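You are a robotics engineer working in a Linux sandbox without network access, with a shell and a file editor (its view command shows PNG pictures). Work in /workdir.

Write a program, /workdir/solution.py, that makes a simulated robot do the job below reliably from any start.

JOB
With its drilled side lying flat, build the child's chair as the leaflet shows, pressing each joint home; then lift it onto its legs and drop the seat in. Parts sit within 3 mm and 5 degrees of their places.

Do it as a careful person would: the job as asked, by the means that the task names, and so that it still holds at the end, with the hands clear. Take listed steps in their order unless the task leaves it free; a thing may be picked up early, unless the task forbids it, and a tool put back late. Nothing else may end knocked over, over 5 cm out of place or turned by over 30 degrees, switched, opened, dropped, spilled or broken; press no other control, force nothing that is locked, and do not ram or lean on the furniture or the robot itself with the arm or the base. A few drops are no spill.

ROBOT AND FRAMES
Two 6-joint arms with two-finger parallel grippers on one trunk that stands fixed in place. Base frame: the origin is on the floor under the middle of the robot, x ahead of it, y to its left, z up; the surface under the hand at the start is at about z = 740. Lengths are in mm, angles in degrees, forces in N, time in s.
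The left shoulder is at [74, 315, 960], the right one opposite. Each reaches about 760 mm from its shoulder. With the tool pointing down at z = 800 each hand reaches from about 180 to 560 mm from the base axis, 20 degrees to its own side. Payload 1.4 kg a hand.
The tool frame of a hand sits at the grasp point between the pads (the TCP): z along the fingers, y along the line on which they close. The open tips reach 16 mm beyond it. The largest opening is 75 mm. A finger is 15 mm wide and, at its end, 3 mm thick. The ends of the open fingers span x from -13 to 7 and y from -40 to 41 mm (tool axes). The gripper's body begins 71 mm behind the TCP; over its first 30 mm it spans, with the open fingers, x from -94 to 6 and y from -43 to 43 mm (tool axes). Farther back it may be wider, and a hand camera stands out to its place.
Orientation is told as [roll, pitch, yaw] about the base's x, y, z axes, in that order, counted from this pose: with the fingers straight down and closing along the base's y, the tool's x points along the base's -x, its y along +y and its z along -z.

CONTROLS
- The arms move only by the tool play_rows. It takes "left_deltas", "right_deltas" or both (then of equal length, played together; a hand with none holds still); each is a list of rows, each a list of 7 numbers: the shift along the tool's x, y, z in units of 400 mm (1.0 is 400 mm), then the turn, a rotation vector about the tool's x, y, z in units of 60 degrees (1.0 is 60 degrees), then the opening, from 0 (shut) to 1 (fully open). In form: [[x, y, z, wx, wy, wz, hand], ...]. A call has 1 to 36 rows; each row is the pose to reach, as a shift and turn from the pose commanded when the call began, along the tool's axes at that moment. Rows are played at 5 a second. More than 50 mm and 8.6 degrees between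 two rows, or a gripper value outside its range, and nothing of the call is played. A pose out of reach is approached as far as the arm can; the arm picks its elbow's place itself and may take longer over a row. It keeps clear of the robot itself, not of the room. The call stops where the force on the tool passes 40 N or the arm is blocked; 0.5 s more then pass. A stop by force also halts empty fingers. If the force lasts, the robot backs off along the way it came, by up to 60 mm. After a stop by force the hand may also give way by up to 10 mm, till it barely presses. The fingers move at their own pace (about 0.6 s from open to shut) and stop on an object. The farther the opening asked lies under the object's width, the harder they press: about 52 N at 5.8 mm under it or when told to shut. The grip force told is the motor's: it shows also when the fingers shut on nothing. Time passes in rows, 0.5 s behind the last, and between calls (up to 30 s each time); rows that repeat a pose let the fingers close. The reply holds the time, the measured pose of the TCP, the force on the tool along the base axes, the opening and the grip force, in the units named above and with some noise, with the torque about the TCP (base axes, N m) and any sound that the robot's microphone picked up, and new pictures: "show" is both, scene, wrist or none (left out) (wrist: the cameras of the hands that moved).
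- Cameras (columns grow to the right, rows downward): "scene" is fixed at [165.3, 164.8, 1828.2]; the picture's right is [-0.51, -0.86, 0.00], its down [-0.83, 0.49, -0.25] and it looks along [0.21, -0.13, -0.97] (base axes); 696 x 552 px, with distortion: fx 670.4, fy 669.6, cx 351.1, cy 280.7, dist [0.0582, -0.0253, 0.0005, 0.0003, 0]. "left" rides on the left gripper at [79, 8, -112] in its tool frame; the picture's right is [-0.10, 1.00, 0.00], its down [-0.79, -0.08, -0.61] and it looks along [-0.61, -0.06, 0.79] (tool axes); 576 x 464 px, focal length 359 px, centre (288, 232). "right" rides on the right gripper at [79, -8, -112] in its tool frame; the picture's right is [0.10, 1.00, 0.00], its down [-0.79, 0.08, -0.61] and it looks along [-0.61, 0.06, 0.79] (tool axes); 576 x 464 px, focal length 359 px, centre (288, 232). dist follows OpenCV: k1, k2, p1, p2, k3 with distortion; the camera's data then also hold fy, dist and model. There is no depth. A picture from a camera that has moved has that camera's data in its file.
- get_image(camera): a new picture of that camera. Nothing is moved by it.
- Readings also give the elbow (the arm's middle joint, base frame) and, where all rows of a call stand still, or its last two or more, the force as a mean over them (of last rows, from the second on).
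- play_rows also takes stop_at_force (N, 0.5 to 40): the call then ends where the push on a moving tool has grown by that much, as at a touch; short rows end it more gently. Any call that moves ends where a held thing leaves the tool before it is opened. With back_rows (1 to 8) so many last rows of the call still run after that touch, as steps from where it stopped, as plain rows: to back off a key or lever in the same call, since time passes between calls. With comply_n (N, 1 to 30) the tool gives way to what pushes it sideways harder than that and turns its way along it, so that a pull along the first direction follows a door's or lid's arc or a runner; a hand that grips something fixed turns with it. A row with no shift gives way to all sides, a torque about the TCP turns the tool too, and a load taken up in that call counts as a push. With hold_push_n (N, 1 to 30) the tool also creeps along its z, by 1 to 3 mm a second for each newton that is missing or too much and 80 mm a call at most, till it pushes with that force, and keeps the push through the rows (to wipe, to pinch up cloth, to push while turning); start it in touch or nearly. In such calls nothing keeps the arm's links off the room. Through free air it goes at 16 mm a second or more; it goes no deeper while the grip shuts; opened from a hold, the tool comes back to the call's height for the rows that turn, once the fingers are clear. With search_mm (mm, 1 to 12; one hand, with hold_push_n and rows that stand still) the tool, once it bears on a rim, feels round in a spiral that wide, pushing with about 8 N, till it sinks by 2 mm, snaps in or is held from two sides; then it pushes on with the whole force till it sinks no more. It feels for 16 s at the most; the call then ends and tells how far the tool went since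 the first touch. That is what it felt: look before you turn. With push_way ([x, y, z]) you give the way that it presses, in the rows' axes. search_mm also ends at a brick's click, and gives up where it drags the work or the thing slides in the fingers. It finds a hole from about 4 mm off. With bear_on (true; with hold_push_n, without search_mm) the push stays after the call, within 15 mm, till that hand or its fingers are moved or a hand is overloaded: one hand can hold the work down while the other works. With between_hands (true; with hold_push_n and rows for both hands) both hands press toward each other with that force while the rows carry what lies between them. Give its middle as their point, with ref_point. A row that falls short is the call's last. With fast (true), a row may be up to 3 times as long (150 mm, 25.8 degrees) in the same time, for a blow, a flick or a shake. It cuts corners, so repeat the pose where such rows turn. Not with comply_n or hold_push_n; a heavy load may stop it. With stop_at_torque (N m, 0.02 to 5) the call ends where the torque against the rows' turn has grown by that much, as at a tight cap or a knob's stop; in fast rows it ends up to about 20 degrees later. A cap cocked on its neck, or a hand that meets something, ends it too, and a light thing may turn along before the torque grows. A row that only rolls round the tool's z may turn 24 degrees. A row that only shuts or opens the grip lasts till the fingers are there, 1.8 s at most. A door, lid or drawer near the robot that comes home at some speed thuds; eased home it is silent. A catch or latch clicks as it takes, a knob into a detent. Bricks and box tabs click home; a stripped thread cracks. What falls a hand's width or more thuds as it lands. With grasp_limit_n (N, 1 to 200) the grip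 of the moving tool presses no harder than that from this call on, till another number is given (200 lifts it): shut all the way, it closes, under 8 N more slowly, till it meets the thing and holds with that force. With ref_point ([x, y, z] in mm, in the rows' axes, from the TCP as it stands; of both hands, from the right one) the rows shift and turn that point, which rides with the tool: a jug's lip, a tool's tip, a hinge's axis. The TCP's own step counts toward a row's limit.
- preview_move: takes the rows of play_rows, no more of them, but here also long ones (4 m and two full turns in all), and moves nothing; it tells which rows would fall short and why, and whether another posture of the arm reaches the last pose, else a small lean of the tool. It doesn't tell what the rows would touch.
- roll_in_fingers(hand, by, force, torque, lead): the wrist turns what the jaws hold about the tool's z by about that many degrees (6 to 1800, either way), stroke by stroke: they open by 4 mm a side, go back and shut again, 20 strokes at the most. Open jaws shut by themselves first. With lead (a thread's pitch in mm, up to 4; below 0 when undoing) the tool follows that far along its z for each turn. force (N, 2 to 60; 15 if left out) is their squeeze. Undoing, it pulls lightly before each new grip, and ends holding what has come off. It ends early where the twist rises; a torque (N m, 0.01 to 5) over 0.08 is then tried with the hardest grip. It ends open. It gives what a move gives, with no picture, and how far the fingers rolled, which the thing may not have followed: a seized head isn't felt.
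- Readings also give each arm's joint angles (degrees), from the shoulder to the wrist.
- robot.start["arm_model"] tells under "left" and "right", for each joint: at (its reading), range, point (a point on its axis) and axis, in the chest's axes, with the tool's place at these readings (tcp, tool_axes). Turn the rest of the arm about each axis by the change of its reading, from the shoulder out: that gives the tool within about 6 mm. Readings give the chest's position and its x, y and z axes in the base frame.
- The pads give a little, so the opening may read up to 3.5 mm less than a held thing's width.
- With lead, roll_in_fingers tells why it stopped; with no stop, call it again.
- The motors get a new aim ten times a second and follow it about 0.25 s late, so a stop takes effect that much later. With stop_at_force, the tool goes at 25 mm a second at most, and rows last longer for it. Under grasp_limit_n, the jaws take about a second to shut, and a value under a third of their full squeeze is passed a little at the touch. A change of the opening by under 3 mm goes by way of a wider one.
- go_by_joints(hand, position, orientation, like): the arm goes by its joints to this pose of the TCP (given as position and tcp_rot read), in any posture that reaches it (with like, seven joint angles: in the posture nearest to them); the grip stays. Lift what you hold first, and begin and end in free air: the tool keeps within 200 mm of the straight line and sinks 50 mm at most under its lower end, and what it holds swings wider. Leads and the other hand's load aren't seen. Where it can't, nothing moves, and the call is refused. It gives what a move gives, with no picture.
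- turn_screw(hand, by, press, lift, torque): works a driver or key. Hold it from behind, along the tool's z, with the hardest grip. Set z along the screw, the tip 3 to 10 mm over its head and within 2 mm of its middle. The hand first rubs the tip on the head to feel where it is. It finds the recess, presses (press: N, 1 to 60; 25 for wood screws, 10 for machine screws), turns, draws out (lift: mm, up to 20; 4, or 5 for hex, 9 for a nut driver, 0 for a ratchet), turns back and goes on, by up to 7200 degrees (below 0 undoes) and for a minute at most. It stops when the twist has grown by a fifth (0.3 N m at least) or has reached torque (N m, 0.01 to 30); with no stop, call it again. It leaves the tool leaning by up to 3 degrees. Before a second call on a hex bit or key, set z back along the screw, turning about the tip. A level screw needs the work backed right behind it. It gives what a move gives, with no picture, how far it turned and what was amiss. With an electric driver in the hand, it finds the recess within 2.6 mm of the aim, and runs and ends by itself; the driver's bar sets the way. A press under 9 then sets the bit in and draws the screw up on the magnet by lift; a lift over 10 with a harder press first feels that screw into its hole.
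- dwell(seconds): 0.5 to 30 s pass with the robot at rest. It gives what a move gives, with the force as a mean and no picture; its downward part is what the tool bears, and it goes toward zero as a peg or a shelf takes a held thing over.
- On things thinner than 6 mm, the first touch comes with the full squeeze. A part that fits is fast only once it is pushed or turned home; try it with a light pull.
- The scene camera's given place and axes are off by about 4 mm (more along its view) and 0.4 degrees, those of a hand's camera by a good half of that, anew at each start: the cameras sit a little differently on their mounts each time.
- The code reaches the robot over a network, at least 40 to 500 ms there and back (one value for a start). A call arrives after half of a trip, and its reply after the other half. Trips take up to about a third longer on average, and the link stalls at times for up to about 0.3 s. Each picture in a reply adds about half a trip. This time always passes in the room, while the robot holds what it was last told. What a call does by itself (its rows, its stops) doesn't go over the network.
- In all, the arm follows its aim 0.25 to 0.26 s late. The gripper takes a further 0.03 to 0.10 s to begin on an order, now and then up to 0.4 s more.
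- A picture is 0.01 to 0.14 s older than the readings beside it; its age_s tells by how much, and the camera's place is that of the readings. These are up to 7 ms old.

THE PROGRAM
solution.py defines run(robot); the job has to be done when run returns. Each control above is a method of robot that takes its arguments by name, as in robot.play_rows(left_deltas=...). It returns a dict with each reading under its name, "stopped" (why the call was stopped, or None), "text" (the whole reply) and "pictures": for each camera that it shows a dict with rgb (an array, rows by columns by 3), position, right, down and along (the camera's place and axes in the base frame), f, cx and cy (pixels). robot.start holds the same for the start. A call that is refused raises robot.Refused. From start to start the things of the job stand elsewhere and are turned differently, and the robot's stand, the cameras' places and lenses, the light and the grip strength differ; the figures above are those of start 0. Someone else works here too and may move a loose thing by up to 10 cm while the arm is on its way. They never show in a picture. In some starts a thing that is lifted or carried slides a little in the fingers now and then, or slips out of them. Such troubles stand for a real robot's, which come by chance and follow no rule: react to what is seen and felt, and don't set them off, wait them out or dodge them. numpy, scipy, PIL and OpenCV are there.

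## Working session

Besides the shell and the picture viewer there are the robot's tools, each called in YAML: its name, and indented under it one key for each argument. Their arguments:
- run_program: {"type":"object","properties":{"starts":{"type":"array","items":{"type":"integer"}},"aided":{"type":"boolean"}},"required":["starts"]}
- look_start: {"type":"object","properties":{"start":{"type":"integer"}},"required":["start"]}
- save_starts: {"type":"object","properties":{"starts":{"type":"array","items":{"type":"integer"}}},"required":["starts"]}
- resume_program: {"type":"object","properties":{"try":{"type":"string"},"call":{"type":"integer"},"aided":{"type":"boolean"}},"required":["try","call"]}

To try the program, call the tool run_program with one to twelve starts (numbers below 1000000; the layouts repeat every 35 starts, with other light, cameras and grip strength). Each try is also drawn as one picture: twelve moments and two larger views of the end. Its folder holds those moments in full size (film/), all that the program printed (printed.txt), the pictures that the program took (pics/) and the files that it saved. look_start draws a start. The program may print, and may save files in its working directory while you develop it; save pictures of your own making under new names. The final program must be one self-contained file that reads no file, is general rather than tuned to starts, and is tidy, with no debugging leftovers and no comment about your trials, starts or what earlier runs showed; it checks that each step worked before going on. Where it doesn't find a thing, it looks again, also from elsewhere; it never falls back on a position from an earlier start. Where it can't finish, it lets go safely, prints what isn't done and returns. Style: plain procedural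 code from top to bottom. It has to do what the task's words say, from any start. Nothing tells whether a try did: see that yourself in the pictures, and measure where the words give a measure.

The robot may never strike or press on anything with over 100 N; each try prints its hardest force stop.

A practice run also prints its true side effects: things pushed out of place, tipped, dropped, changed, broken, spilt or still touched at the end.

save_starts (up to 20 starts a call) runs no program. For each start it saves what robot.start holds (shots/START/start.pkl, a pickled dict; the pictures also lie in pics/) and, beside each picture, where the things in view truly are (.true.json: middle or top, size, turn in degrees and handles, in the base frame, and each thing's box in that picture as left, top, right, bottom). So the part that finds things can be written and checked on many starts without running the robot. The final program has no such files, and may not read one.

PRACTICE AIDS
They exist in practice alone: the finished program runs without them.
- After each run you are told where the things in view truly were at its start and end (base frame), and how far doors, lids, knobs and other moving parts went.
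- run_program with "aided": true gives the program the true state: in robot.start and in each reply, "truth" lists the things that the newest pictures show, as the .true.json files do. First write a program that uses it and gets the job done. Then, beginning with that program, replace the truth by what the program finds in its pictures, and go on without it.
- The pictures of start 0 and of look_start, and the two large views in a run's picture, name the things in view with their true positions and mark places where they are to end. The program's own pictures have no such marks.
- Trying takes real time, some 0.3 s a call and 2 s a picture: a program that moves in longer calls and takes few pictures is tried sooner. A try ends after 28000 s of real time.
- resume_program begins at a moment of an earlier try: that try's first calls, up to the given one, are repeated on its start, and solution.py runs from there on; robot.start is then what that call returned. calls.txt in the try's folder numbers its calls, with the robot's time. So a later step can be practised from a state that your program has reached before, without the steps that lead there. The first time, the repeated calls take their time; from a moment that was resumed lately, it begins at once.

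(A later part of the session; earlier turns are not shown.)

```bash
cd /workdir && cat src/e_motion.py src/f_look.py
```

```text
# ---------------------------------------------------------------- keeping clear

REST = {hand: np.array([60 * s, -25, 85, 70, 0, 0]) * DEG for hand, s in SIDE.items()}
LEVERS = np.array([550, 550, 450, 300, 250, 170])


def placed(shapes):
    """Solids with their poses and bounding boxes, ready for collision tests."""
    pairs = [(T, s) for T, solids in shapes for s in solids]
    corners = [apply(T, s["corners"]) for T, s in pairs]
    return pairs, np.array([c.min(0) for c in corners]).reshape(-1, 3), np.array([c.max(0) for c in corners]).reshape(-1, 3)


def gap_between(these, those, enough):
    """The least distance between two sets of placed solids, if it is under enough."""
    least = enough
    boxes = np.maximum(these[1][:, None] - those[2], those[1] - these[2][:, None]).max(2)
    for i, j in np.argwhere(boxes < enough):
        if boxes[i, j] < least and least > 0:
            (A, a), (B, b) = these[0][i], those[0][j]
            for M, points, planes in ((inv(B) @ A, a["points"], b["planes"]), (inv(A) @ B, b["points"], a["planes"])):
                planes = planes @ M
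                least = min(least, (planes[:, :3] @ points.T + planes[:, 3:]).max(0).min())
    return least


def obstacles(hand, ignore="", parked=False):
    """All that an arm has to keep clear of, with the other arm as it stands or as it is parked."""
    shapes = [(where(n), THINGS[n]["solids"]) for n in bodies() if not rides_on(n, ignore) and not rides_on(n, hand)]
    other = PARTNER[hand]
    return placed(shapes + (arm_shapes(other, REST[other], 0) if parked else present_arm(other)))


def cargo(carrier):
    """What rides on a hand or a part, the part included, in the carrier's frame."""
    back = inv(where(carrier))
    return [(back @ where(n), THINGS[n]["solids"]) for n in bodies() if rides_on(n, carrier)]


def clearance(hand, q, around, enough, load=(), opening=None):
    """How far the arm at these readings, with its load, stays from the obstacles and the table.
    The fingers and the load may come nearer than the rest, so they count as farther off."""
    if leeway(q) < 0 or np.linalg.norm(forward(hand, q)[:3, 3] - shoulder(hand)) < 180:
        return -1.0
    shapes = arm_shapes(hand, true_joints(hand, q), ARMS[hand]["gap"] if opening is None else opening)
    carried = [(shapes[0][0] @ T, solids) for T, solids in load]
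    least = gap_between(placed(carried), placed(shapes[1:4]), enough) if carried else enough
    for mine, grace in ((placed(shapes[:4]), 0), (placed(shapes[4:] + carried), 7)):
        least = grace + gap_between(mine, around, min(least - grace, mine[1][:, 2].min() - TABLE))
        if least <= grace:
            return -1.0
    return least


def sag(hand, q, point, weight):
    """How far the soft joints give under a weight at a point of the tool's frame."""
    frames = chain(hand, q)
    return torques(frames, apply(frames[6], point), -UP * weight) / STIFFNESS


def overload(hand, q, point, weight):
    """Over 1 where a weight makes a joint give so far that the robot would stop."""
    return np.abs(sag(hand, q, point, weight) / MOST_GIVE).max() if weight > 4 else 0


def wrench(hand, q, point, weight):
    """The torque, in N mm, with which a weight tries to turn between the pads."""
    return abs(np.cross(point, forward(hand, q)[2, :3])[1]) * weight if weight > 2 else 0


def sweep(a, b):
    """About how far the hand moves between two sets of joint angles."""
    return np.linalg.norm((b - a) * LEVERS, axis=-1)


def joint_line(a, b, step):
    return np.linspace(a, b, int(sweep(a, b) / step) + 2)


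def connect(start, goal, free, hints, rounds):
    """Grows random trees of free joint angles from both ends till they meet. Gives the way, or None."""
    trees = [[[start]], [[goal]]]

    def grow(tree, target):
        way = tree[np.argmin(sweep(np.array([way[-1] for way in tree]), target))]
        for q in joint_line(way[-1], target, 20)[1:]:
            if not free(q):
                return way, False
            way = way + [q]
            tree.append(way)
        return way, True

    for k in range(rounds):
        mine, other = trees[k % 2], trees[1 - k % 2]
        target = mine[RANDOM.integers(len(mine))][-1] + RANDOM.normal(size=6) * RANDOM.choice((25, 80, 200)) / LEVERS
        size = len(mine)
        way, _ = grow(mine, np.clip(hints[k] if k < len(hints) else target, LOW + DEG, HIGH - DEG))
        if len(mine) > size:
            back, met = grow(other, way[-1])
            if met:
                return (way + back[-2::-1])[::1 - 2 * (k % 2)]
    return None


def find_way(hand, start, goal, around, load, burden, opening):
    """Joint angles to pass through, so that an arm and its load get to the goal without touching; or None."""
    ends = [(q, clearance(hand, q, around, 30, load, opening)) for q in (start, goal)]
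    if ends[1][1] < 0:
        return None
    most_wrench = max(100, wrench(hand, start, *burden), wrench(hand, goal, *burden)) + 50

    def free(q):
        need = min([margin] + [room - 2 + margin / 200 * sweep(q, end) for end, room in ends])
        return (wrench(hand, q, *burden) < most_wrench and overload(hand, q, *burden) < 1.06
                and (need <= 0 or clearance(hand, q, around, max(need, 8), load, opening) >= need))

    hints = [inverse(hand, shift(0, 0, height) @ forward(hand, q)) for height in (50, 120, 220) for q in (start, goal)]
    for margin, rounds in ((28, 250), (20, 500), (14, 1500)):
        way = connect(start, goal, free, [goal, start] + hints + [REST[hand]] * 2, rounds)
        if way:
            corners = [0]
            while corners[-1] < len(way) - 1:
                i = corners[-1]
                leaps = np.unique(np.geomspace(1, len(way) - 1 - i, 9).round().astype(int))[::-1]
                corners.append(next(i + n for n in leaps if n == 1 or all(map(free, RANDOM.permutation(joint_line(way[i], way[i + n], 20))))))
            return [way[i] for i in corners[1:]]
    return None


def route(hand, goal):
    arm = ARMS[hand]
    way = find_way(hand, np.clip(arm["q"], LOW, HIGH), goal, obstacles(hand), cargo(hand), arm["burden"], max(arm["gap"], arm["opening"]))
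    if way is None:
        raise Mishap(f"the {hand} arm finds no free way")
    return way


# ---------------------------------------------------------------- moving

TREMOR = np.array([0.35, 0.75, -0.8, 0.55, -0.5, 0.55]) * DEG
HEARD = []


def rows_along(hand, way, pace):
    """Joint aims along a way, at most pace mm apart at the tool, setting off and arriving gently."""
    fine = np.vstack([joint_line(a, b, 20) for a, b in zip(way, way[1:])])
    poses = [forward(hand, q) for q in fine]
    steps = [max(d, a / DEG * 5.8) for d, a in map(apart, poses, poses[1:])]
    gone = np.r_[0, np.cumsum(steps)]
    n = int(gone[-1] / pace + min(2.5, gone[-1] / 8)) + 1
    speed = np.minimum(np.minimum(np.arange(n), np.arange(n)[::-1]) + 0.6, 2.5)
    return np.array([np.interp(np.cumsum(speed) / speed.sum() * gone[-1], gone, joint) for joint in fine.T]).T


def play(robot, aims, show="none", **options):
    """Plays joint aims for one hand or both. Gives the last reply; its "short" tells whether it ended early."""
    longest = max(len(rows) for rows in aims.values())
    for first in range(0, longest, 36):
        deltas = {}
        for hand, rows in aims.items():
            arm = ARMS[hand]
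            part = [rows[min(k, len(rows) - 1)] for k in range(first, min(first + 36, longest))]
            back = inv(forward(hand, arm["aim"]))
            deltas[hand + "_deltas"] = [(untwist(back @ forward(hand, q)) / spread(400, 60)).tolist() + [arm["opening"] / 75]
                                        for q in part]
            arm["aim"] = part[-1]
        reply = robot.play_rows(show=show if first + 36 >= longest else "none", **deltas, **options)
        take_readings(reply)
        HEARD.extend(["snap"] * reply["text"].count("snap"))
        reply["short"] = bool(reply["stopped"]) or "out of reach" in reply["text"]
        if reply["short"]:
            for hand in aims:
                ARMS[hand].update(aim=ARMS[hand]["q"] - sag(hand, ARMS[hand]["q"], *ARMS[hand]["burden"]), adrift=True)
            break
    return reply


def aim_at(hand, q):
    """The aim at which the joints come to rest at these readings, under the hand's burden."""
    return np.clip(q + ARMS[hand]["bias"] - sag(hand, q, *ARMS[hand]["burden"]), LOW + np.array([1, 1, -6, 1, 1, 1]) * DEG, HIGH - DEG)


def reset_aim(robot, hand):
    """Rows count from the commanded pose, which a stop leaves uncertain; this commands it outright."""
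    arm = ARMS[hand]
    T = forward(hand, arm["aim"])
    angles = Rotation.from_matrix(T[:3, :3] @ rot(1, -np.pi)).as_euler("xyz", degrees=True)
    with contextlib.suppress(robot.Refused):
        reply = robot.go_by_joints(hand=hand, position=T[:3, 3].tolist(), orientation=angles.tolist())
        take_readings(reply)
        arm["adrift"] = bool(reply["stopped"])


def travel(robot, hand, goal, show="none"):
    for _ in range(3):
        if ARMS[hand]["adrift"]:
            reset_aim(robot, hand)
        way, rows = [ARMS[hand]["q"]] + route(hand, goal), [ARMS[hand]["aim"]]
        pace = 38 / (1 + ARMS[hand]["burden"][1] / 4) if ARMS[hand]["holds"] else 44
        for a, b in zip(way, way[1:]):
            rows.extend(rows_along(hand, rows[-1:] + [aim_at(hand, q) for q in joint_line(a, b, 80)[1:]], pace))
        reply = play(robot, {hand: rows[1:] + rows[-1:] * (show != "none")}, show)
        if not reply["short"]:
            return reply
    raise Mishap(f"the {hand} arm is held up on its way")


def park(robot, hand):
    if np.abs(ARMS[hand]["q"] - REST[hand]).max() > 5 * DEG:
        travel(robot, hand, REST[hand])


def straight(hand, T, pace):
    """Aims that take the tool straight to a pose, by about pace mm a row."""
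    A = forward(hand, ARMS[hand]["aim"])
    v = untwist(inv(A) @ forward(hand, aim_at(hand, joints_for(hand, T))))
    n = int((np.linalg.norm(v[:3]) + 200 * np.linalg.norm(v[3:])) / pace) + 2
    return [inverse(hand, A @ twist(v * k / n)) for k in range(1, n + 1)]


def trembling(rows):
    """Adds a dying tremor, which works the joints loose from their friction."""
    sizes = [1.3] * len(rows) + [1.2, 1.1, 1.0, 0.8, 0]
    rows = rows + rows[-1:] * 5
    return [q + TREMOR * size * (-1) ** (len(rows) - k) for k, (q, size) in enumerate(zip(rows, sizes))]


def glide(robot, hand, T, show="none", pace=14):
    rows = straight(hand, T, pace)
    return play(robot, {hand: rows + rows[-1:] * (show != "none")}, show)


def ease(robot, hand, T, show="none", learn=0.0, pace=7):
    """Goes straight and exactly to a pose. In free air it may learn from how far off the joints end."""
    goal, learn = joints_for(hand, T), learn * min(1, 0.35 + ARMS[hand]["burden"][1] / 3)
    reply = play(robot, {hand: trembling(straight(hand, T, pace))}, show)
    if not reply["short"]:
        ARMS[hand]["bias"] = np.clip(ARMS[hand]["bias"] + learn * (goal - ARMS[hand]["q"]), -5 * DEG, 5 * DEG)
    note('ease', hand, where(hand)[:3, 3] - T[:3, 3], (ARMS[hand]['q'] - goal) / DEG, 'bias', ARMS[hand]['bias'] / DEG, 'F', ARMS[hand]['force'])  #DEV
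    return reply


def stir(robot, hand, T, radius):
    """Feels round a pose in a widening spiral and comes back to its middle."""
    poses = [shift(*rot(2, 0.8 * k)[:, 0] * radius * min(k / 22, (27 - k) / 5)) @ T for k in range(28)]
    play(robot, {hand: trembling(straight(hand, T, 7) + [aim_at(hand, joints_for(hand, P)) for P in poses])})


def set_jaws(robot, hand, opening):
    ARMS[hand]["opening"] = min(opening, 75)
    return play(robot, {hand: [ARMS[hand]["aim"]] * 2})


def press(robot, hand, point, force):
    """Presses straight down through a point that the hand or its load already touches, and lets up again."""
    arm = ARMS[hand]
    rest, give = arm["aim"], sag(hand, arm["q"], apply(inv(where(hand)), point), force)
    rows = list(rows_along(hand, [rest, rest + give / max(1, np.abs(give / MOST_GIVE).max())], 25))
    play(robot, {hand: rows + rows[-1:] * 5})
    felt = arm["force"][2]
    note('press', force, arm['force'], where(hand)[:3, 3])  #DEV
    play(robot, {hand: rows_along(hand, [arm["aim"], rest], 30)})
    return felt


# ---------------------------------------------------------------- looking around

JOB = {"setbacks": 0}
SURVEY = (((15, -8, 98, 78, 0, 0), (-30, -20, 112, 80, 0, 0)), ((-20, -15, 105, 80, 0, 0), (-3, -20, 112, 80, 0, 0)),
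          ((-50, 0, 90, 75, 0, 0), (-20, 12, 80, 80, 0, 70)), ((-35, 12, 80, 80, 0, 70), (-25, 12, 80, 80, 0, -70)),
          ((-15, 12, 80, 80, 0, -70), (20, -15, 105, 80, 0, 0)), ((60, -25, 85, 70, 0, 0), (45, 5, 85, 75, 0, 0)),
          ((100, -25, 85, 70, 0, 0), (-100, -25, 85, 70, 0, 0)), ((0, -40, 100, 80, 0, 0), (0, -40, 100, 80, 0, 0)))


def picture(robot, camera):
    return make_view(camera, robot.get_image(camera=camera)["pictures"][camera])


def view_in(reply, camera):
    return make_view(camera, reply["pictures"][camera])


def viewpoint(hand, points, distance, way):
    """Joint readings from which a hand's camera sees the points unhindered, looking about along way."""
    target, options = np.mean(points, axis=0), []
    for _ in range(700):
        yaw, lean, roll = RANDOM.uniform((-70, -25, -100), (70, 75, 100)) * DEG
        T, far = tool_pose((0, 0, 0), bearing(hand, target) + yaw, lean, roll), distance * RANDOM.uniform(0.95, 1.45) ** 2
        sight = T[:3, :3] @ (-0.34, 0, 0.94)
        T[:3, 3] = target - far * sight - T[:3, :3] @ camera_mount(hand)[:3, 3]
        q = inverse(hand, T)
        if leeway(q) > 6 * DEG:
            cost = np.linalg.norm(sight - way) + np.log(far) + 0.08 * np.abs(q - ARMS[hand]["q"]).sum()
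            options.append((cost, T, target - far * sight))
    around = obstacles(hand)
    shapes = [(where(n), THINGS[n]["solids"]) for n in bodies()] + present_arm(PARTNER[hand])
    for _, T, eye in sorted(options, key=lambda option: option[0]):
        q = joints_for(hand, T)
        if (cast(shapes, eye, points - eye)[0] > 0.93).mean() > 0.7 and clearance(hand, q, around, 55, cargo(hand)) >= 55:
            return q
    return None


def downward(yaw, dip):
    return np.array([np.cos(yaw) * np.cos(dip), np.sin(yaw) * np.cos(dip), -np.sin(dip)])


def look_at(robot, hand, points, distance, swerve=0.0, dip=55 * DEG):
    """Takes a hand's camera to where it sees the points. Gives the view, or None."""
    points = np.atleast_2d(points)
    q = viewpoint(hand, points, distance, downward(bearing(hand, points[0]) + swerve, dip))
    return None if q is None else view_in(travel(robot, hand, q, "wrist"), hand)


def discover(views, name, solids, rests, turn, allowed):
    """Enters a thing where the views show it, unless it is known already."""
    if name not in bodies():
        put(name, np.eye(4), np.zeros(6), solids=solids)
        T = best_fit(views, name, rests, turn, allowed)
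        if T is None:
            THINGS[name]["lost"] = True
        else:
            put(name, T, lying(6, 1.5))
    return name in bodies()


def convex(mask):
    image = np.zeros(mask.shape, np.uint8)
    cv2.fillConvexPoly(image, cv2.convexHull(cv2.findNonZero(mask.astype(np.uint8))), 1)
    return image > 0


def calibrate(replies):
    """Learns from the wrist pictures of earlier replies, beginning with those that show the most."""
    shots = []
    for reply, hand in itertools.product(replies, SIDE):
        take_readings(reply)
        view = view_in(reply, hand)
        if THINGS[hand + " camera"].get("sighted", 0) < 3:
            THINGS[hand + " camera"]["sighted"] = THINGS[hand + " camera"].get("sighted", 0) + sight_fingers(view)
        shots.append((outline(view, parts_known())["weight"].sum(), reply, view))
    for _, reply, view in sorted(shots, key=lambda shot: -shot[0]):
        take_readings(reply)
        track(view)
    take_readings(replies[-1])
    return [view for _, _, view in shots]


def plug_marks(views, name):
    """How pale a frame is at its holes: plugs show on the side that has none."""
    pale = []
    for view in views:
        seen, pixels = in_picture(view, apply(inv(view["T"]) @ where(name), np.c_[HOLES, np.full(6, 9)][None]))
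        pale.extend(sample(view["kinds"], pixels)[seen & (sample(view["hidden"].astype(np.uint8), pixels) == 0), PALE])
    return np.mean(pale)


def enter_dowels(views):
    """The tray is nearly square: its dowels tell which way it lies."""
    def wood(T):
        masks = [silhouette(view, [(T @ shift(x, y, 25), DOWEL) for x, y in SOCKETS]) & ~view["hidden"] for view in views]
        return sum((view["kinds"][..., 3] * mask).sum() for view, mask in zip(views, masks)) / sum(m.sum() for m in masks)

    note('tray', [wood(where("tray") @ S) for S in turns(4)[:2]])  #DEV
    put("tray", max((where("tray") @ S for S in turns(4)[:2]), key=wood), lying(3, 1))
    for k, (x, y) in enumerate(SOCKETS):
        put(f"dowel {k}", shift(x, y, 25), spread(0.3, 0.5), "tray", DOWEL)


def enter_room(mat):
    """Notes the table's near edge and fences off all beyond the parts that is not bare mat."""
    parts = grown(footprint([(where(n), THINGS[n]["solids"]) for n in parts_known()]), 22)
    free = ~grown(~grown(mat | parts, 8), 8)
    JOB["table"], JOB["edge"] = convex(mat), GRID[np.argmax(mat.sum(1) > 40), 0, 0]
    first = np.searchsorted(GRID[:, 0, 0], JOB["edge"] + 150)
    ends = GRID[first + np.argmin(np.vstack([free[first:-1], np.zeros(free.shape[1], bool)]), axis=0), 0, 0]
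    strips = [(ends[k:k + 10].min(), GRID[0, k, 1]) for k in range(0, len(ends), 10) if ends[k:k + 10].min() > JOB["edge"] + 160]
    runs = [np.array(list(run)).T for _, run in itertools.groupby(strips, lambda strip: (strip[0] // 30, strip[1] // 140))]
    fence = [box((x.min(), 900), (y[0], y[-1] + 20), (TABLE, 1000)) for x, y in runs]
    used, foreign = GRID[0, parts.any(0), 1], GRID[0, ~free[first - 40:first + 80].all(0), 1]
    fence += [box((JOB["edge"], 900), y, (TABLE, TABLE + 70))
              for y in ((-900, max(foreign[foreign < used[0]], default=-760)), (min(foreign[foreign > used[-1]], default=660), 900))]
    put("room", np.eye(4), np.zeros(6), solids=fence)
    note('edge', JOB['edge'], [tuple(s['corners'][0, :2].astype(int).tolist()) for s in fence], fence[-2]['corners'][-1, 1])  #DEV


def digest(start, replies):
    """Finds all parts, and the errors of the arms, from the pictures of the survey."""
    scenes = []
    for reply in [start] + replies:
        take_readings(reply)
        scenes.append(view_in(reply, "scene"))
    views = [merged(scenes)]
    for _ in range(2):
        table = convex(mat_map(views))
        for name, solids, height in (("seat", SEAT, 69), ("lower", FRAME, 9), ("upper", FRAME, 9)):
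            discover(views, name, solids, [S @ shift(0, 0, TABLE + height) for S in turns(8)], np.pi / 4, table)
        if not parts_known():
            raise Mishap("no part of the chair is in sight")
        track(views[0])
        views[1:] = calibrate(replies)
        if len(parts_known()) == 3:
            break
    table = convex(mat_map(views))
    discover([v for v in views if v["camera"] != "right"], "tray", TRAY, [shift(0, 0, TABLE)], np.pi / 2, table)
    for k in (4, 5, 0, 1, 2, 3):
        rest = pose(rot(1, np.pi / 2), (0, 0, TABLE + RAIL_WIDTHS[k] / 2))
        discover([v for v in views if v["camera"] != "left"], f"rail {k}", RAILS[RAIL_WIDTHS[k]], [rest], np.pi, table)
    return views


def survey(robot):
    """Looks at the table from several sides, and from further ones if something is missing."""
    begin_belief(robot.start)
    for offset in (0, 12, -12):
        replies = []
        for joints in SURVEY:
            rows = {hand: list(rows_along(hand, [ARMS[hand]["aim"], (q + offset * np.eye(6)[0]) * DEG], 44))
                    for hand, q in zip(SIDE, joints)}
            replies.append(play(robot, {hand: aims + aims[-1:] for hand, aims in rows.items()}, "both"))
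        DEV['survey'] = replies; _pk.dump((robot.start, replies), open('survey.pkl', 'wb'))  #DEV
        views = digest(robot.start, replies)
        missing = [name for name, thing in THINGS.items() if thing["lost"]]
        if not missing:
            break
    else:
        raise Mishap("not found: " + ", ".join(missing))
    conclude(views)


def conclude(views):
    note('plugs', plug_marks(views, "lower"), plug_marks(views, "upper"))  #DEV
    if plug_marks(views, "lower") > plug_marks(views, "upper"):
        THINGS["lower"], THINGS["upper"] = THINGS["upper"], THINGS["lower"]
    for k in range(6):
        relabel(f"rail {k}", pose(rot(0, np.pi * (where(f"rail {k}")[0, 2] > 0))))
    enter_dowels([view for view in views if view["camera"] == "left"])
    enter_room(mat_map(views))
    put("seat stand", where("seat"), np.zeros(6), solids=SEAT_STAND)


def sees(view, name):
    return track(view).get(name, 0) >= 0.5


def look_from_above(robot, point, distance, swerve=0.0):
    """A view of a point from the nearer hand that can have one."""
    for hand in sorted(SIDE, key=lambda hand: np.linalg.norm(point - shoulder(hand))):
        park(robot, PARTNER[hand])
        view = look_at(robot, hand, point + 20 * UP, distance, swerve, 65 * DEG)
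        if view:
            return view
    return picture(robot, "scene")


def ways_to_lie(name):
    """The poses in which a thing may rest, how far it may be turned from these, and its symmetries."""
    solids = THINGS[name]["solids"]
    if solids is DOWEL or name.startswith("rail"):
        rests = [pose(rot(1, np.pi / 2)) @ S for S in turns(4)[:2]] if name.startswith("rail") else [pose(rot(1, np.pi / 2)), np.eye(4)]
        return ([shift(0, 0, TABLE - apply(T, solids[0]["corners"])[:, 2].min()) @ T for T in rests], np.pi,
                [np.eye(4), pose(rot(0, np.pi))])
    if solids is TRAY:
        return [shift(0, 0, TABLE)], np.pi / 2, turns(4)
    return [S @ shift(0, 0, TABLE + (69 if solids is SEAT else 9)) for S in turns(8)], np.pi / 4, turns(1)


def find_again(robot, name, scene):
    """Looks for a loose thing, first about where it was, then all over the table."""
    last, (rests, turn, symmetries) = where(name), ways_to_lie(name)
    views, allowed = [scene], grown(JOB["table"], 20)
    for radius, swerve in ((160, 0), (300, 0.8), (1500, -0.8)):
        views.append(look_from_above(robot, last[:3, 3], 300, swerve))
        track(views[-1])
        T = best_fit(views, name, rests, turn, allowed & (np.linalg.norm(GRID - last[:2, 3], axis=2) < radius))
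        if T is not None:
            put(name, min((T @ S for S in symmetries), key=lambda T: apart(T, last)[1]), lying(4, 2))
            found = sees(look_from_above(robot, T[:3, 3], 230, -swerve), name)
            note('found again', name, found, last[:3, 3], where(name)[:3, 3], truth(name))  #DEV
            if found:
                return
            allowed &= np.linalg.norm(GRID - T[:2, 3], axis=2) > 15
            THINGS[name]["lost"] = True


def review(robot):
    """Looks over the table with the arms out of the way, and finds what is no longer where it was."""
    for hand in SIDE:
        park(robot, hand)
    loose = [name for name in parts_known() if THINGS[name]["parent"] is None]
    for name in loose:
        loosen(name, lying(3, 1))
    scene = picture(robot, "scene")
    shares = track(scene)
    for name in loose:
        THINGS[name]["lost"] = THINGS[name]["suspect"] or shares.get(name, 1) < 0.5
    for name in sorted((name for name in THINGS if THINGS[name]["lost"]), key=lambda name: -THINGS[name]["solids"][0]["radius"]):
        find_again(robot, name, scene)
```

```bash
cd /workdir && cat src/g_handle.py
```

```text
# ---------------------------------------------------------------- choosing a grasp

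WOOD = 5.4e-6
SPARE = 17
NO_PLAN = {"cost": np.inf}


def cheapest_first(options):
    return sorted((option for option in options if option[0] < np.inf), key=lambda option: option[0])


def strain(hand, T, centre=None, weight=0):
    """A cost that grows as a pose, with a weight at a centre in the tool's frame, nears the end of the arm's reach."""
    q = inverse(hand, inv(THINGS[hand + " base"]["T"]) @ T) - BELIEF["mean"][ARMS[hand]["at"]][:6]
    free = leeway(q)
    if weight > 2 and free > 0:
        if overload(hand, q, centre, weight) > 1 or wrench(hand, q, centre, weight) > 200:
            return np.inf
        free = min(free, leeway(q - sag(hand, q, centre, weight)) + 2 * DEG)
    return np.inf if free < 3 * DEG else max(0, 1 - free / (25 * DEG)) ** 2


def crowding(hand, T, around, opening):
    """A cost that grows as the arm comes near the obstacles."""
    room = clearance(hand, joints_for(hand, T), around, 22, opening=opening)
    return np.inf if room < 8 else 2 * (1 - room / 22) ** 2


def exits(T):
    """Directions in which open fingers may leave a grasp: back along the tool, or more upward."""
    ways = np.array([up * UP - (1 - up) * T[:3, 2] for up in (0, 0.3, 0.6, 1)])
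    return ways / np.linalg.norm(ways, axis=1)[:, None]


def way_out(hand, T, distance):
    around, options = obstacles(hand, parked=True), []
    for k, way in enumerate(exits(T)):
        poses = [shift(*way * s) @ T for s in np.linspace(0, distance, 5)[1:]]
        costs = [min(strain(hand, P) + 4 * crowding(hand, P, around, ARMS[hand]["opening"]), 20) for P in poses]
        options.append((0.1 * k + np.mean(costs), way))
    return cheapest_first(options)[0][1]


def clear_of_arm(hand, name, T, tool):
    links = arm_shapes(hand, inverse(hand, tool), 0)[1:4]
    return gap_between(placed(links), placed([(T @ S, solids) for S, solids in cargo(name)]), 20) >= 20


def choose(hands, name, grasps, stations, rise):
    """The best way to hold a thing at each of several stations and to raise it there. A grasp is a cost,
    a tool pose in the thing's frame and a width; a station lists costs and poses that would do for the thing."""
    options, load, (centre, weight) = [], placed(cargo(name)), heft(name)
    for hand, (cost, G, width) in itertools.product(hands, grasps):
        ranked, cost = [], cost + 0.5 * JOB["setbacks"] * RANDOM.random()
        for station in stations:
            reached = []
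            for c, T in cheapest_first((c + strain(hand, T @ G), T) for c, T in station):
                away = (shift(*way * 50) @ T @ G for way in exits(T @ G))
                tools = [T @ G, shift(0, 0, rise) @ T @ G, next((P for P in away if strain(hand, P) < 1), None)]
                c += strain(hand, tools[1], apply(inv(G), centre), weight)
                reached.append((np.inf if tools[2] is None else c, T, tools))
            ranked.append(cheapest_first(reached))
            if not ranked[-1]:
                break
        else:
            if gap_between(placed([(G, LINKS[6])]), load, 8) >= 8 and gap_between(placed(fingers(G, width + SPARE)), load, 5) >= 5:
                options.append((cost + sum(poses[0][0] for poses in ranked), ranked,
                                {"name": name, "cost": cost, "hand": hand, "G": G, "width": width, "poses": []}))
    best, around = NO_PLAN, {hand: obstacles(hand, name, parked=True) for hand in hands}
    for bound, ranked, plan in cheapest_first(options):
        for poses in ranked:
            bound -= poses[0][0]
            least, chosen = best["cost"] - bound, None
            for cost, T, tools in poses:
                for P, share in zip(tools, (1, 0.5, 0.5)):
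                    if cost < least:
                        cost += share * crowding(plan["hand"], P, around[plan["hand"]], plan["width"] + SPARE)
                if cost < least and clear_of_arm(plan["hand"], name, T, tools[0]):
                    least, chosen = cost, T
            if chosen is None:
                break
            bound += least
            plan["poses"].append(chosen)
        else:
            best = dict(plan, cost=bound)
    return best


def has_way(plan):
    """Whether the arm has a free way between a plan's first two stations with the thing in its hand."""
    name, hand, G = plan["name"], plan["hand"], plan["G"]
    centre, weight = heft(name)
    start, goal = (joints_for(hand, shift(0, 0, 38) @ T @ G) for T in plan["poses"][:2])
    note('way?', 'plan', hand, float(plan['cost']), G[:3, 2], G[:3, 3], start / DEG, goal / DEG)  #DEV
    return bool(find_way(hand, start, goal, obstacles(hand, name, parked=True), [(inv(G) @ S, solids) for S, solids in cargo(name)],
                         (apply(inv(G), centre), weight), plan["width"]))


def heft(carrier):
    """The centre of mass and the weight of the wood that rides on a hand or a part."""
    pieces = [(apply(T, s["middle"]), np.ptp(s["corners"], axis=0).prod() * WOOD) for T, solids in cargo(carrier) for s in solids]
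    centres, weights = zip(*pieces)
    return np.average(centres, axis=0, weights=weights), sum(weights)


def on_table(points, margin):
    ring = np.array([S[:2, 0] * margin for S in turns(8)])
    cells = np.clip((points[:, None, :2] + ring - GRID[0, 0]) / 2, 0, np.array(GRID.shape[:2]) - 1).astype(int)
    return JOB["table"][tuple(cells.T)].all()


def free_spots(name, spots, gap):
    """Those of the poses at which a thing rests safely on the table, this far from all else and with nothing over it."""
    around, load, centre = obstacles("right", name, parked=True), cargo(name), heft(name)[0]
    for T in spots:
        if on_table(apply(T, [centre]), 50) and all(
                gap_between(placed([(shift(0, 0, z) @ T @ S, s) for S, s in load]), around, gap) >= gap for z in (0, 45)):
            yield T


# ---------------------------------------------------------------- handling


def support_of(name):
    """The thing on the table that carries this one."""
    while THINGS[name]["parent"] in THINGS:
        name = THINGS[name]["parent"]
    return name


def missed(name):
    THINGS[support_of(name)]["suspect"] = True
    return Mishap(f"{name} is not where it was")


def grasp(robot, plan):
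    """Takes hold of a thing as planned. Gives the hand."""
    if plan is NO_PLAN:
        raise Mishap("no arm gets at the part")
    name, hand, G, width = (plan[key] for key in ("name", "hand", "G", "width"))
    note('plan', name, hand, float(plan["cost"]), G[:3, 2], G[:3, 3], *[(joints_for(hand, T @ G) / DEG).round() for T in plan["poses"]])  #DEV
    arm = ARMS[hand]
    park(robot, PARTNER[hand])
    arm["opening"] = min(width + SPARE, 75)
    way = way_out(hand, where(name) @ G, 50)
    reply = travel(robot, hand, joints_for(hand, shift(*way * 50) @ where(name) @ G), "wrist")
    loosen(support_of(name), lying(3, 1))
    if not sees(view_in(reply, hand), name):
        raise missed(name)
    if not sees(view_in(ease(robot, hand, shift(*way * min(3 * width, 38)) @ where(name) @ G, "wrist", 0.8), hand), name):
        raise missed(name)
    note('doubt', doubt(name, hand, apply(where(name), G[:3, 3])))  #DEV
    if doubt(name, hand, apply(where(name), G[:3, 3])).max() > 2:
        track(picture(robot, "scene"))
        note('doubt2', doubt(name, hand, apply(where(name), G[:3, 3])))  #DEV
        if doubt(name, hand, apply(where(name), G[:3, 3])).max() > 2 and not JOB["setbacks"]:
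            raise missed(name)
    for _ in range(3):
        ease(robot, hand, where(name) @ G, learn=0.4)
        if not 1.2 + width / 20 < apart(where(hand), where(name) @ G)[0] < 7:
            break
    if apart(where(hand), where(name) @ G)[0] > 5:
        raise missed(name)
    set_jaws(robot, hand, 0)
    note('grasped', name, arm['gap'], truth(name))  #DEV
    if not width - 4.5 < arm["gap"] < width + 3:
        raise missed(name)
    arm.update({"holds": name, "width": arm["gap"], "empty bias": arm["bias"], "source": (THINGS[name]["parent"], THINGS[name]["T"])})
    attach(name, hand)
    loosen(name, spread((0.4, 1.2, 0.4), 1.5), where(hand))
    return hand


def check_hold(hand, view):
    """Feels whether the hand still holds its thing, and sees how that sits in the fingers."""
    name = ARMS[hand]["holds"]
    if ARMS[hand]["gap"] < ARMS[hand]["width"] - 3:
        raise Mishap(f"{name} has slipped out of the fingers")
    shares = track(view)
    if shares.get(name, 1) < 0.6:
        cov = BELIEF["cov"].copy()
        loosen(name, spread((6, 0.5, 6), (2, 7, 2)), where(hand))
        if best_match(view, [name])[2].get(name, 0) > shares[name] + 0.2:
            note('SLID', name)  #DEV
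            return track(view)
        note('NOT SLID', name)  #DEV
        BELIEF["cov"] = cov
    return shares


def lift(robot, hand, height):
    """Raises what a hand holds, drawing it out first if something overhangs it."""
    name = ARMS[hand]["holds"]
    ARMS[hand]["burden"] = heft(hand)
    if name.startswith("rail"):
        draws = [shift(-s, 0, 2) for s in range(0, 80, 8)]
        clear = next(free_spots(name, [D @ where(name) for D in draws], 5), where(name))
        if apart(clear, where(name))[0] > 5:
            ease(robot, hand, clear @ inv(THINGS[name]["T"]))
    check_hold(hand, view_in(glide(robot, hand, shift(0, 0, height) @ where(hand), "wrist", 8), hand))
    note('lifted', truth(name), where(hand)[:3, 3], ARMS[hand]['force'], ARMS[hand]['burden'])  #DEV


def release(robot, hand, onto, spare=SPARE + 1):
    """Lets go of a thing that now rests on another, or on the table, and draws back."""
    arm = ARMS[hand]
    name, heavy = arm["holds"], arm["burden"][1] > 1.5
    attach(name, onto)
    arm.update(holds=None, burden=(np.zeros(3), 0.0), bias=arm["empty bias"])
    if heavy:
        ease(robot, hand, where(hand))
    set_jaws(robot, hand, arm["width"] + spare)
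    loosen(name, spread(1, 1))
    return draw_back(robot, hand)


def draw_back(robot, hand):
    return glide(robot, hand, shift(*way_out(hand, where(hand), 50) * 50) @ where(hand), "wrist", 9)


def holding_at(hand, base, S):
    """The tool's pose at which what it holds has the pose S in the frame of base."""
    return where(base) @ S @ inv(THINGS[ARMS[hand]["holds"]]["T"])


def offsets(name, base, S, points):
    """How far points of a thing are from where the pose S in the frame of base has them."""
    return apply(inv(where(base)) @ where(name), points) - apply(S, points)


def watch(robot, hand, points, swerve=0.0):
    """A view of points of what a hand holds, from the other hand if that can have one."""
    points = apply(where(ARMS[hand]["holds"]), points)
    return look_at(robot, PARTNER[hand], points, 190 + np.ptp(points, axis=0).max() / 2, swerve, 35 * DEG) or picture(robot, "scene")


def bring_near(robot, hand, base, S, watched=None):
    """Carries what a hand holds to the pose S in the frame of base. Gives the camera that watches these points of it."""
    name, watcher = ARMS[hand]["holds"], None
    reply = travel(robot, hand, joints_for(hand, holding_at(hand, base, S)), "wrist")
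    loosen(name, spread((2.5, 0.3, 2.5), (0.5, 1.5, 0.5)), where(hand))
    loosen(support_of(base), lying(3, 1))
    shares = check_hold(hand, view_in(reply, hand))
    if watched is not None:
        view = watch(robot, hand, watched)
        watcher = view["camera"]
        shares.update(check_hold(hand, view))
    if shares.get(base, 1) < 0.4:
        raise missed(base)
    return watcher


def line_up(robot, hand, base, S, tips, watcher, axes=(0, 1)):
    """Moves what a hand holds till its points tips are seen where the pose S has them, along these axes of base."""
    name = ARMS[hand]["holds"]
    for k in range(5):
        check_hold(hand, view_in(ease(robot, hand, holding_at(hand, base, S), "wrist", 0.7), hand))
        if watcher:
            check_hold(hand, picture(robot, watcher))
        note('look', offsets(name, base, S, tips).ravel(), doubt(name, base, apply(where(name), tips[0])), truth(name), truth(base))  #DEV
        if np.linalg.norm(offsets(name, base, S, tips)[:, axes], axis=1).max() < 0.9 + 0.15 * k:
            return


def mate(robot, hand, base, S, tips, depth, watched=None):
    """Lowers what a hand holds to the pose S in the frame of base. Its points tips engage this far above that."""
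    def sink(height):
        ease(robot, hand, holding_at(hand, base, shift(0, 0, height) @ S), pace=5)
        note('entered', offsets(name, base, S, tips).ravel(), truth(name))  #DEV
        return offsets(name, base, S, tips)[:, 2].mean()

    name = ARMS[hand]["holds"]
    watcher = bring_near(robot, hand, base, shift(0, 0, depth + 22) @ S, watched)
    for attempt in range(4):
        if attempt:
            glide(robot, hand, holding_at(hand, base, shift(0, 0, depth + 10) @ S))
            loosen(name, spread((2.5, 0.3, 2.5), (0.5, 1.5, 0.5)), where(hand))
            loosen(support_of(base), lying(3, 1))
            view = watch(robot, hand, tips if watched is None else watched, (0, 0.6, -0.6)[attempt - 1])
            watcher = view["camera"]
            check_hold(hand, view)
        line_up(robot, hand, base, shift(0, 0, depth + 5) @ S, tips, watcher)
        left = sink(depth - 11)
        if left > depth - 3:
            note('STIR')  #DEV
            stir(robot, hand, holding_at(hand, base, shift(0, 0, min(left, depth + 3) - 4) @ S), 4.5)
            left = sink(depth - 11)
        for height in (-2, -5):
            if 2 < left < depth - 1:
                left = sink(max(height, left - 18))
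        if left < depth - 9:
            return
    raise Mishap(f"{name} does not go home")


def snap_home(robot, hand, point, forces):
    """Presses harder and harder till a joint is heard to snap."""
    for force in forces:
        if not HEARD:
            press(robot, hand, point, force)
    return bool(HEARD)


def set_down(robot, hand, T):
    """Lays what a hand holds on the table at the pose T."""
    name = ARMS[hand]["holds"]
    reply = travel(robot, hand, joints_for(hand, holding_at(hand, None, shift(0, 0, 38) @ T)), "wrist")
    loosen(name, spread((2.5, 0.3, 2.5), 2), where(hand))
    check_hold(hand, view_in(reply, hand))
    note('hover', untwist(inv(T) @ where(name)) / spread(1, 1), truth(name))  #DEV
    ease(robot, hand, holding_at(hand, None, shift(0, 0, 20) @ T), learn=0.7)
    ease(robot, hand, holding_at(hand, None, T))
    note('down', untwist(inv(T) @ where(name)) / spread(1, 1), truth(name))  #DEV
    if np.dot(apart(where(name), T), (1, 150)) > 35:
        raise Mishap(f"{name} does not come down on the table")
    reply = release(robot, hand, None)
    put(name, T, lying(4, 2))
    if not sees(view_in(reply, hand), name):
        raise missed(name)


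def carry(robot, plan):
    """Takes a thing from its plan's second station to the first, on the table."""
    hand = grasp(robot, plan)
    lift(robot, hand, 40)
    set_down(robot, hand, plan["poses"][0])


def lay_handier(robot, name, spots, plan_laying, plan_from):
    """Lays a thing at the one of these spots from which it is best taken further, if that is a real gain."""
    layings = (plan_laying(name, spot) for spot in spots)
    layings = list(itertools.islice((plan for plan in layings if plan is not NO_PLAN), 50))
    least = min((plan["cost"] for plan in layings), default=0)
    then = plan_from([(0.5 * (plan["cost"] - least), plan["poses"][0]) for plan in layings])
    if then["cost"] < plan_from([(0, where(name))])["cost"] - 0.8:
        carry(robot, min(layings, key=lambda plan: apart(plan["poses"][0], then["poses"][1])[0]))
```

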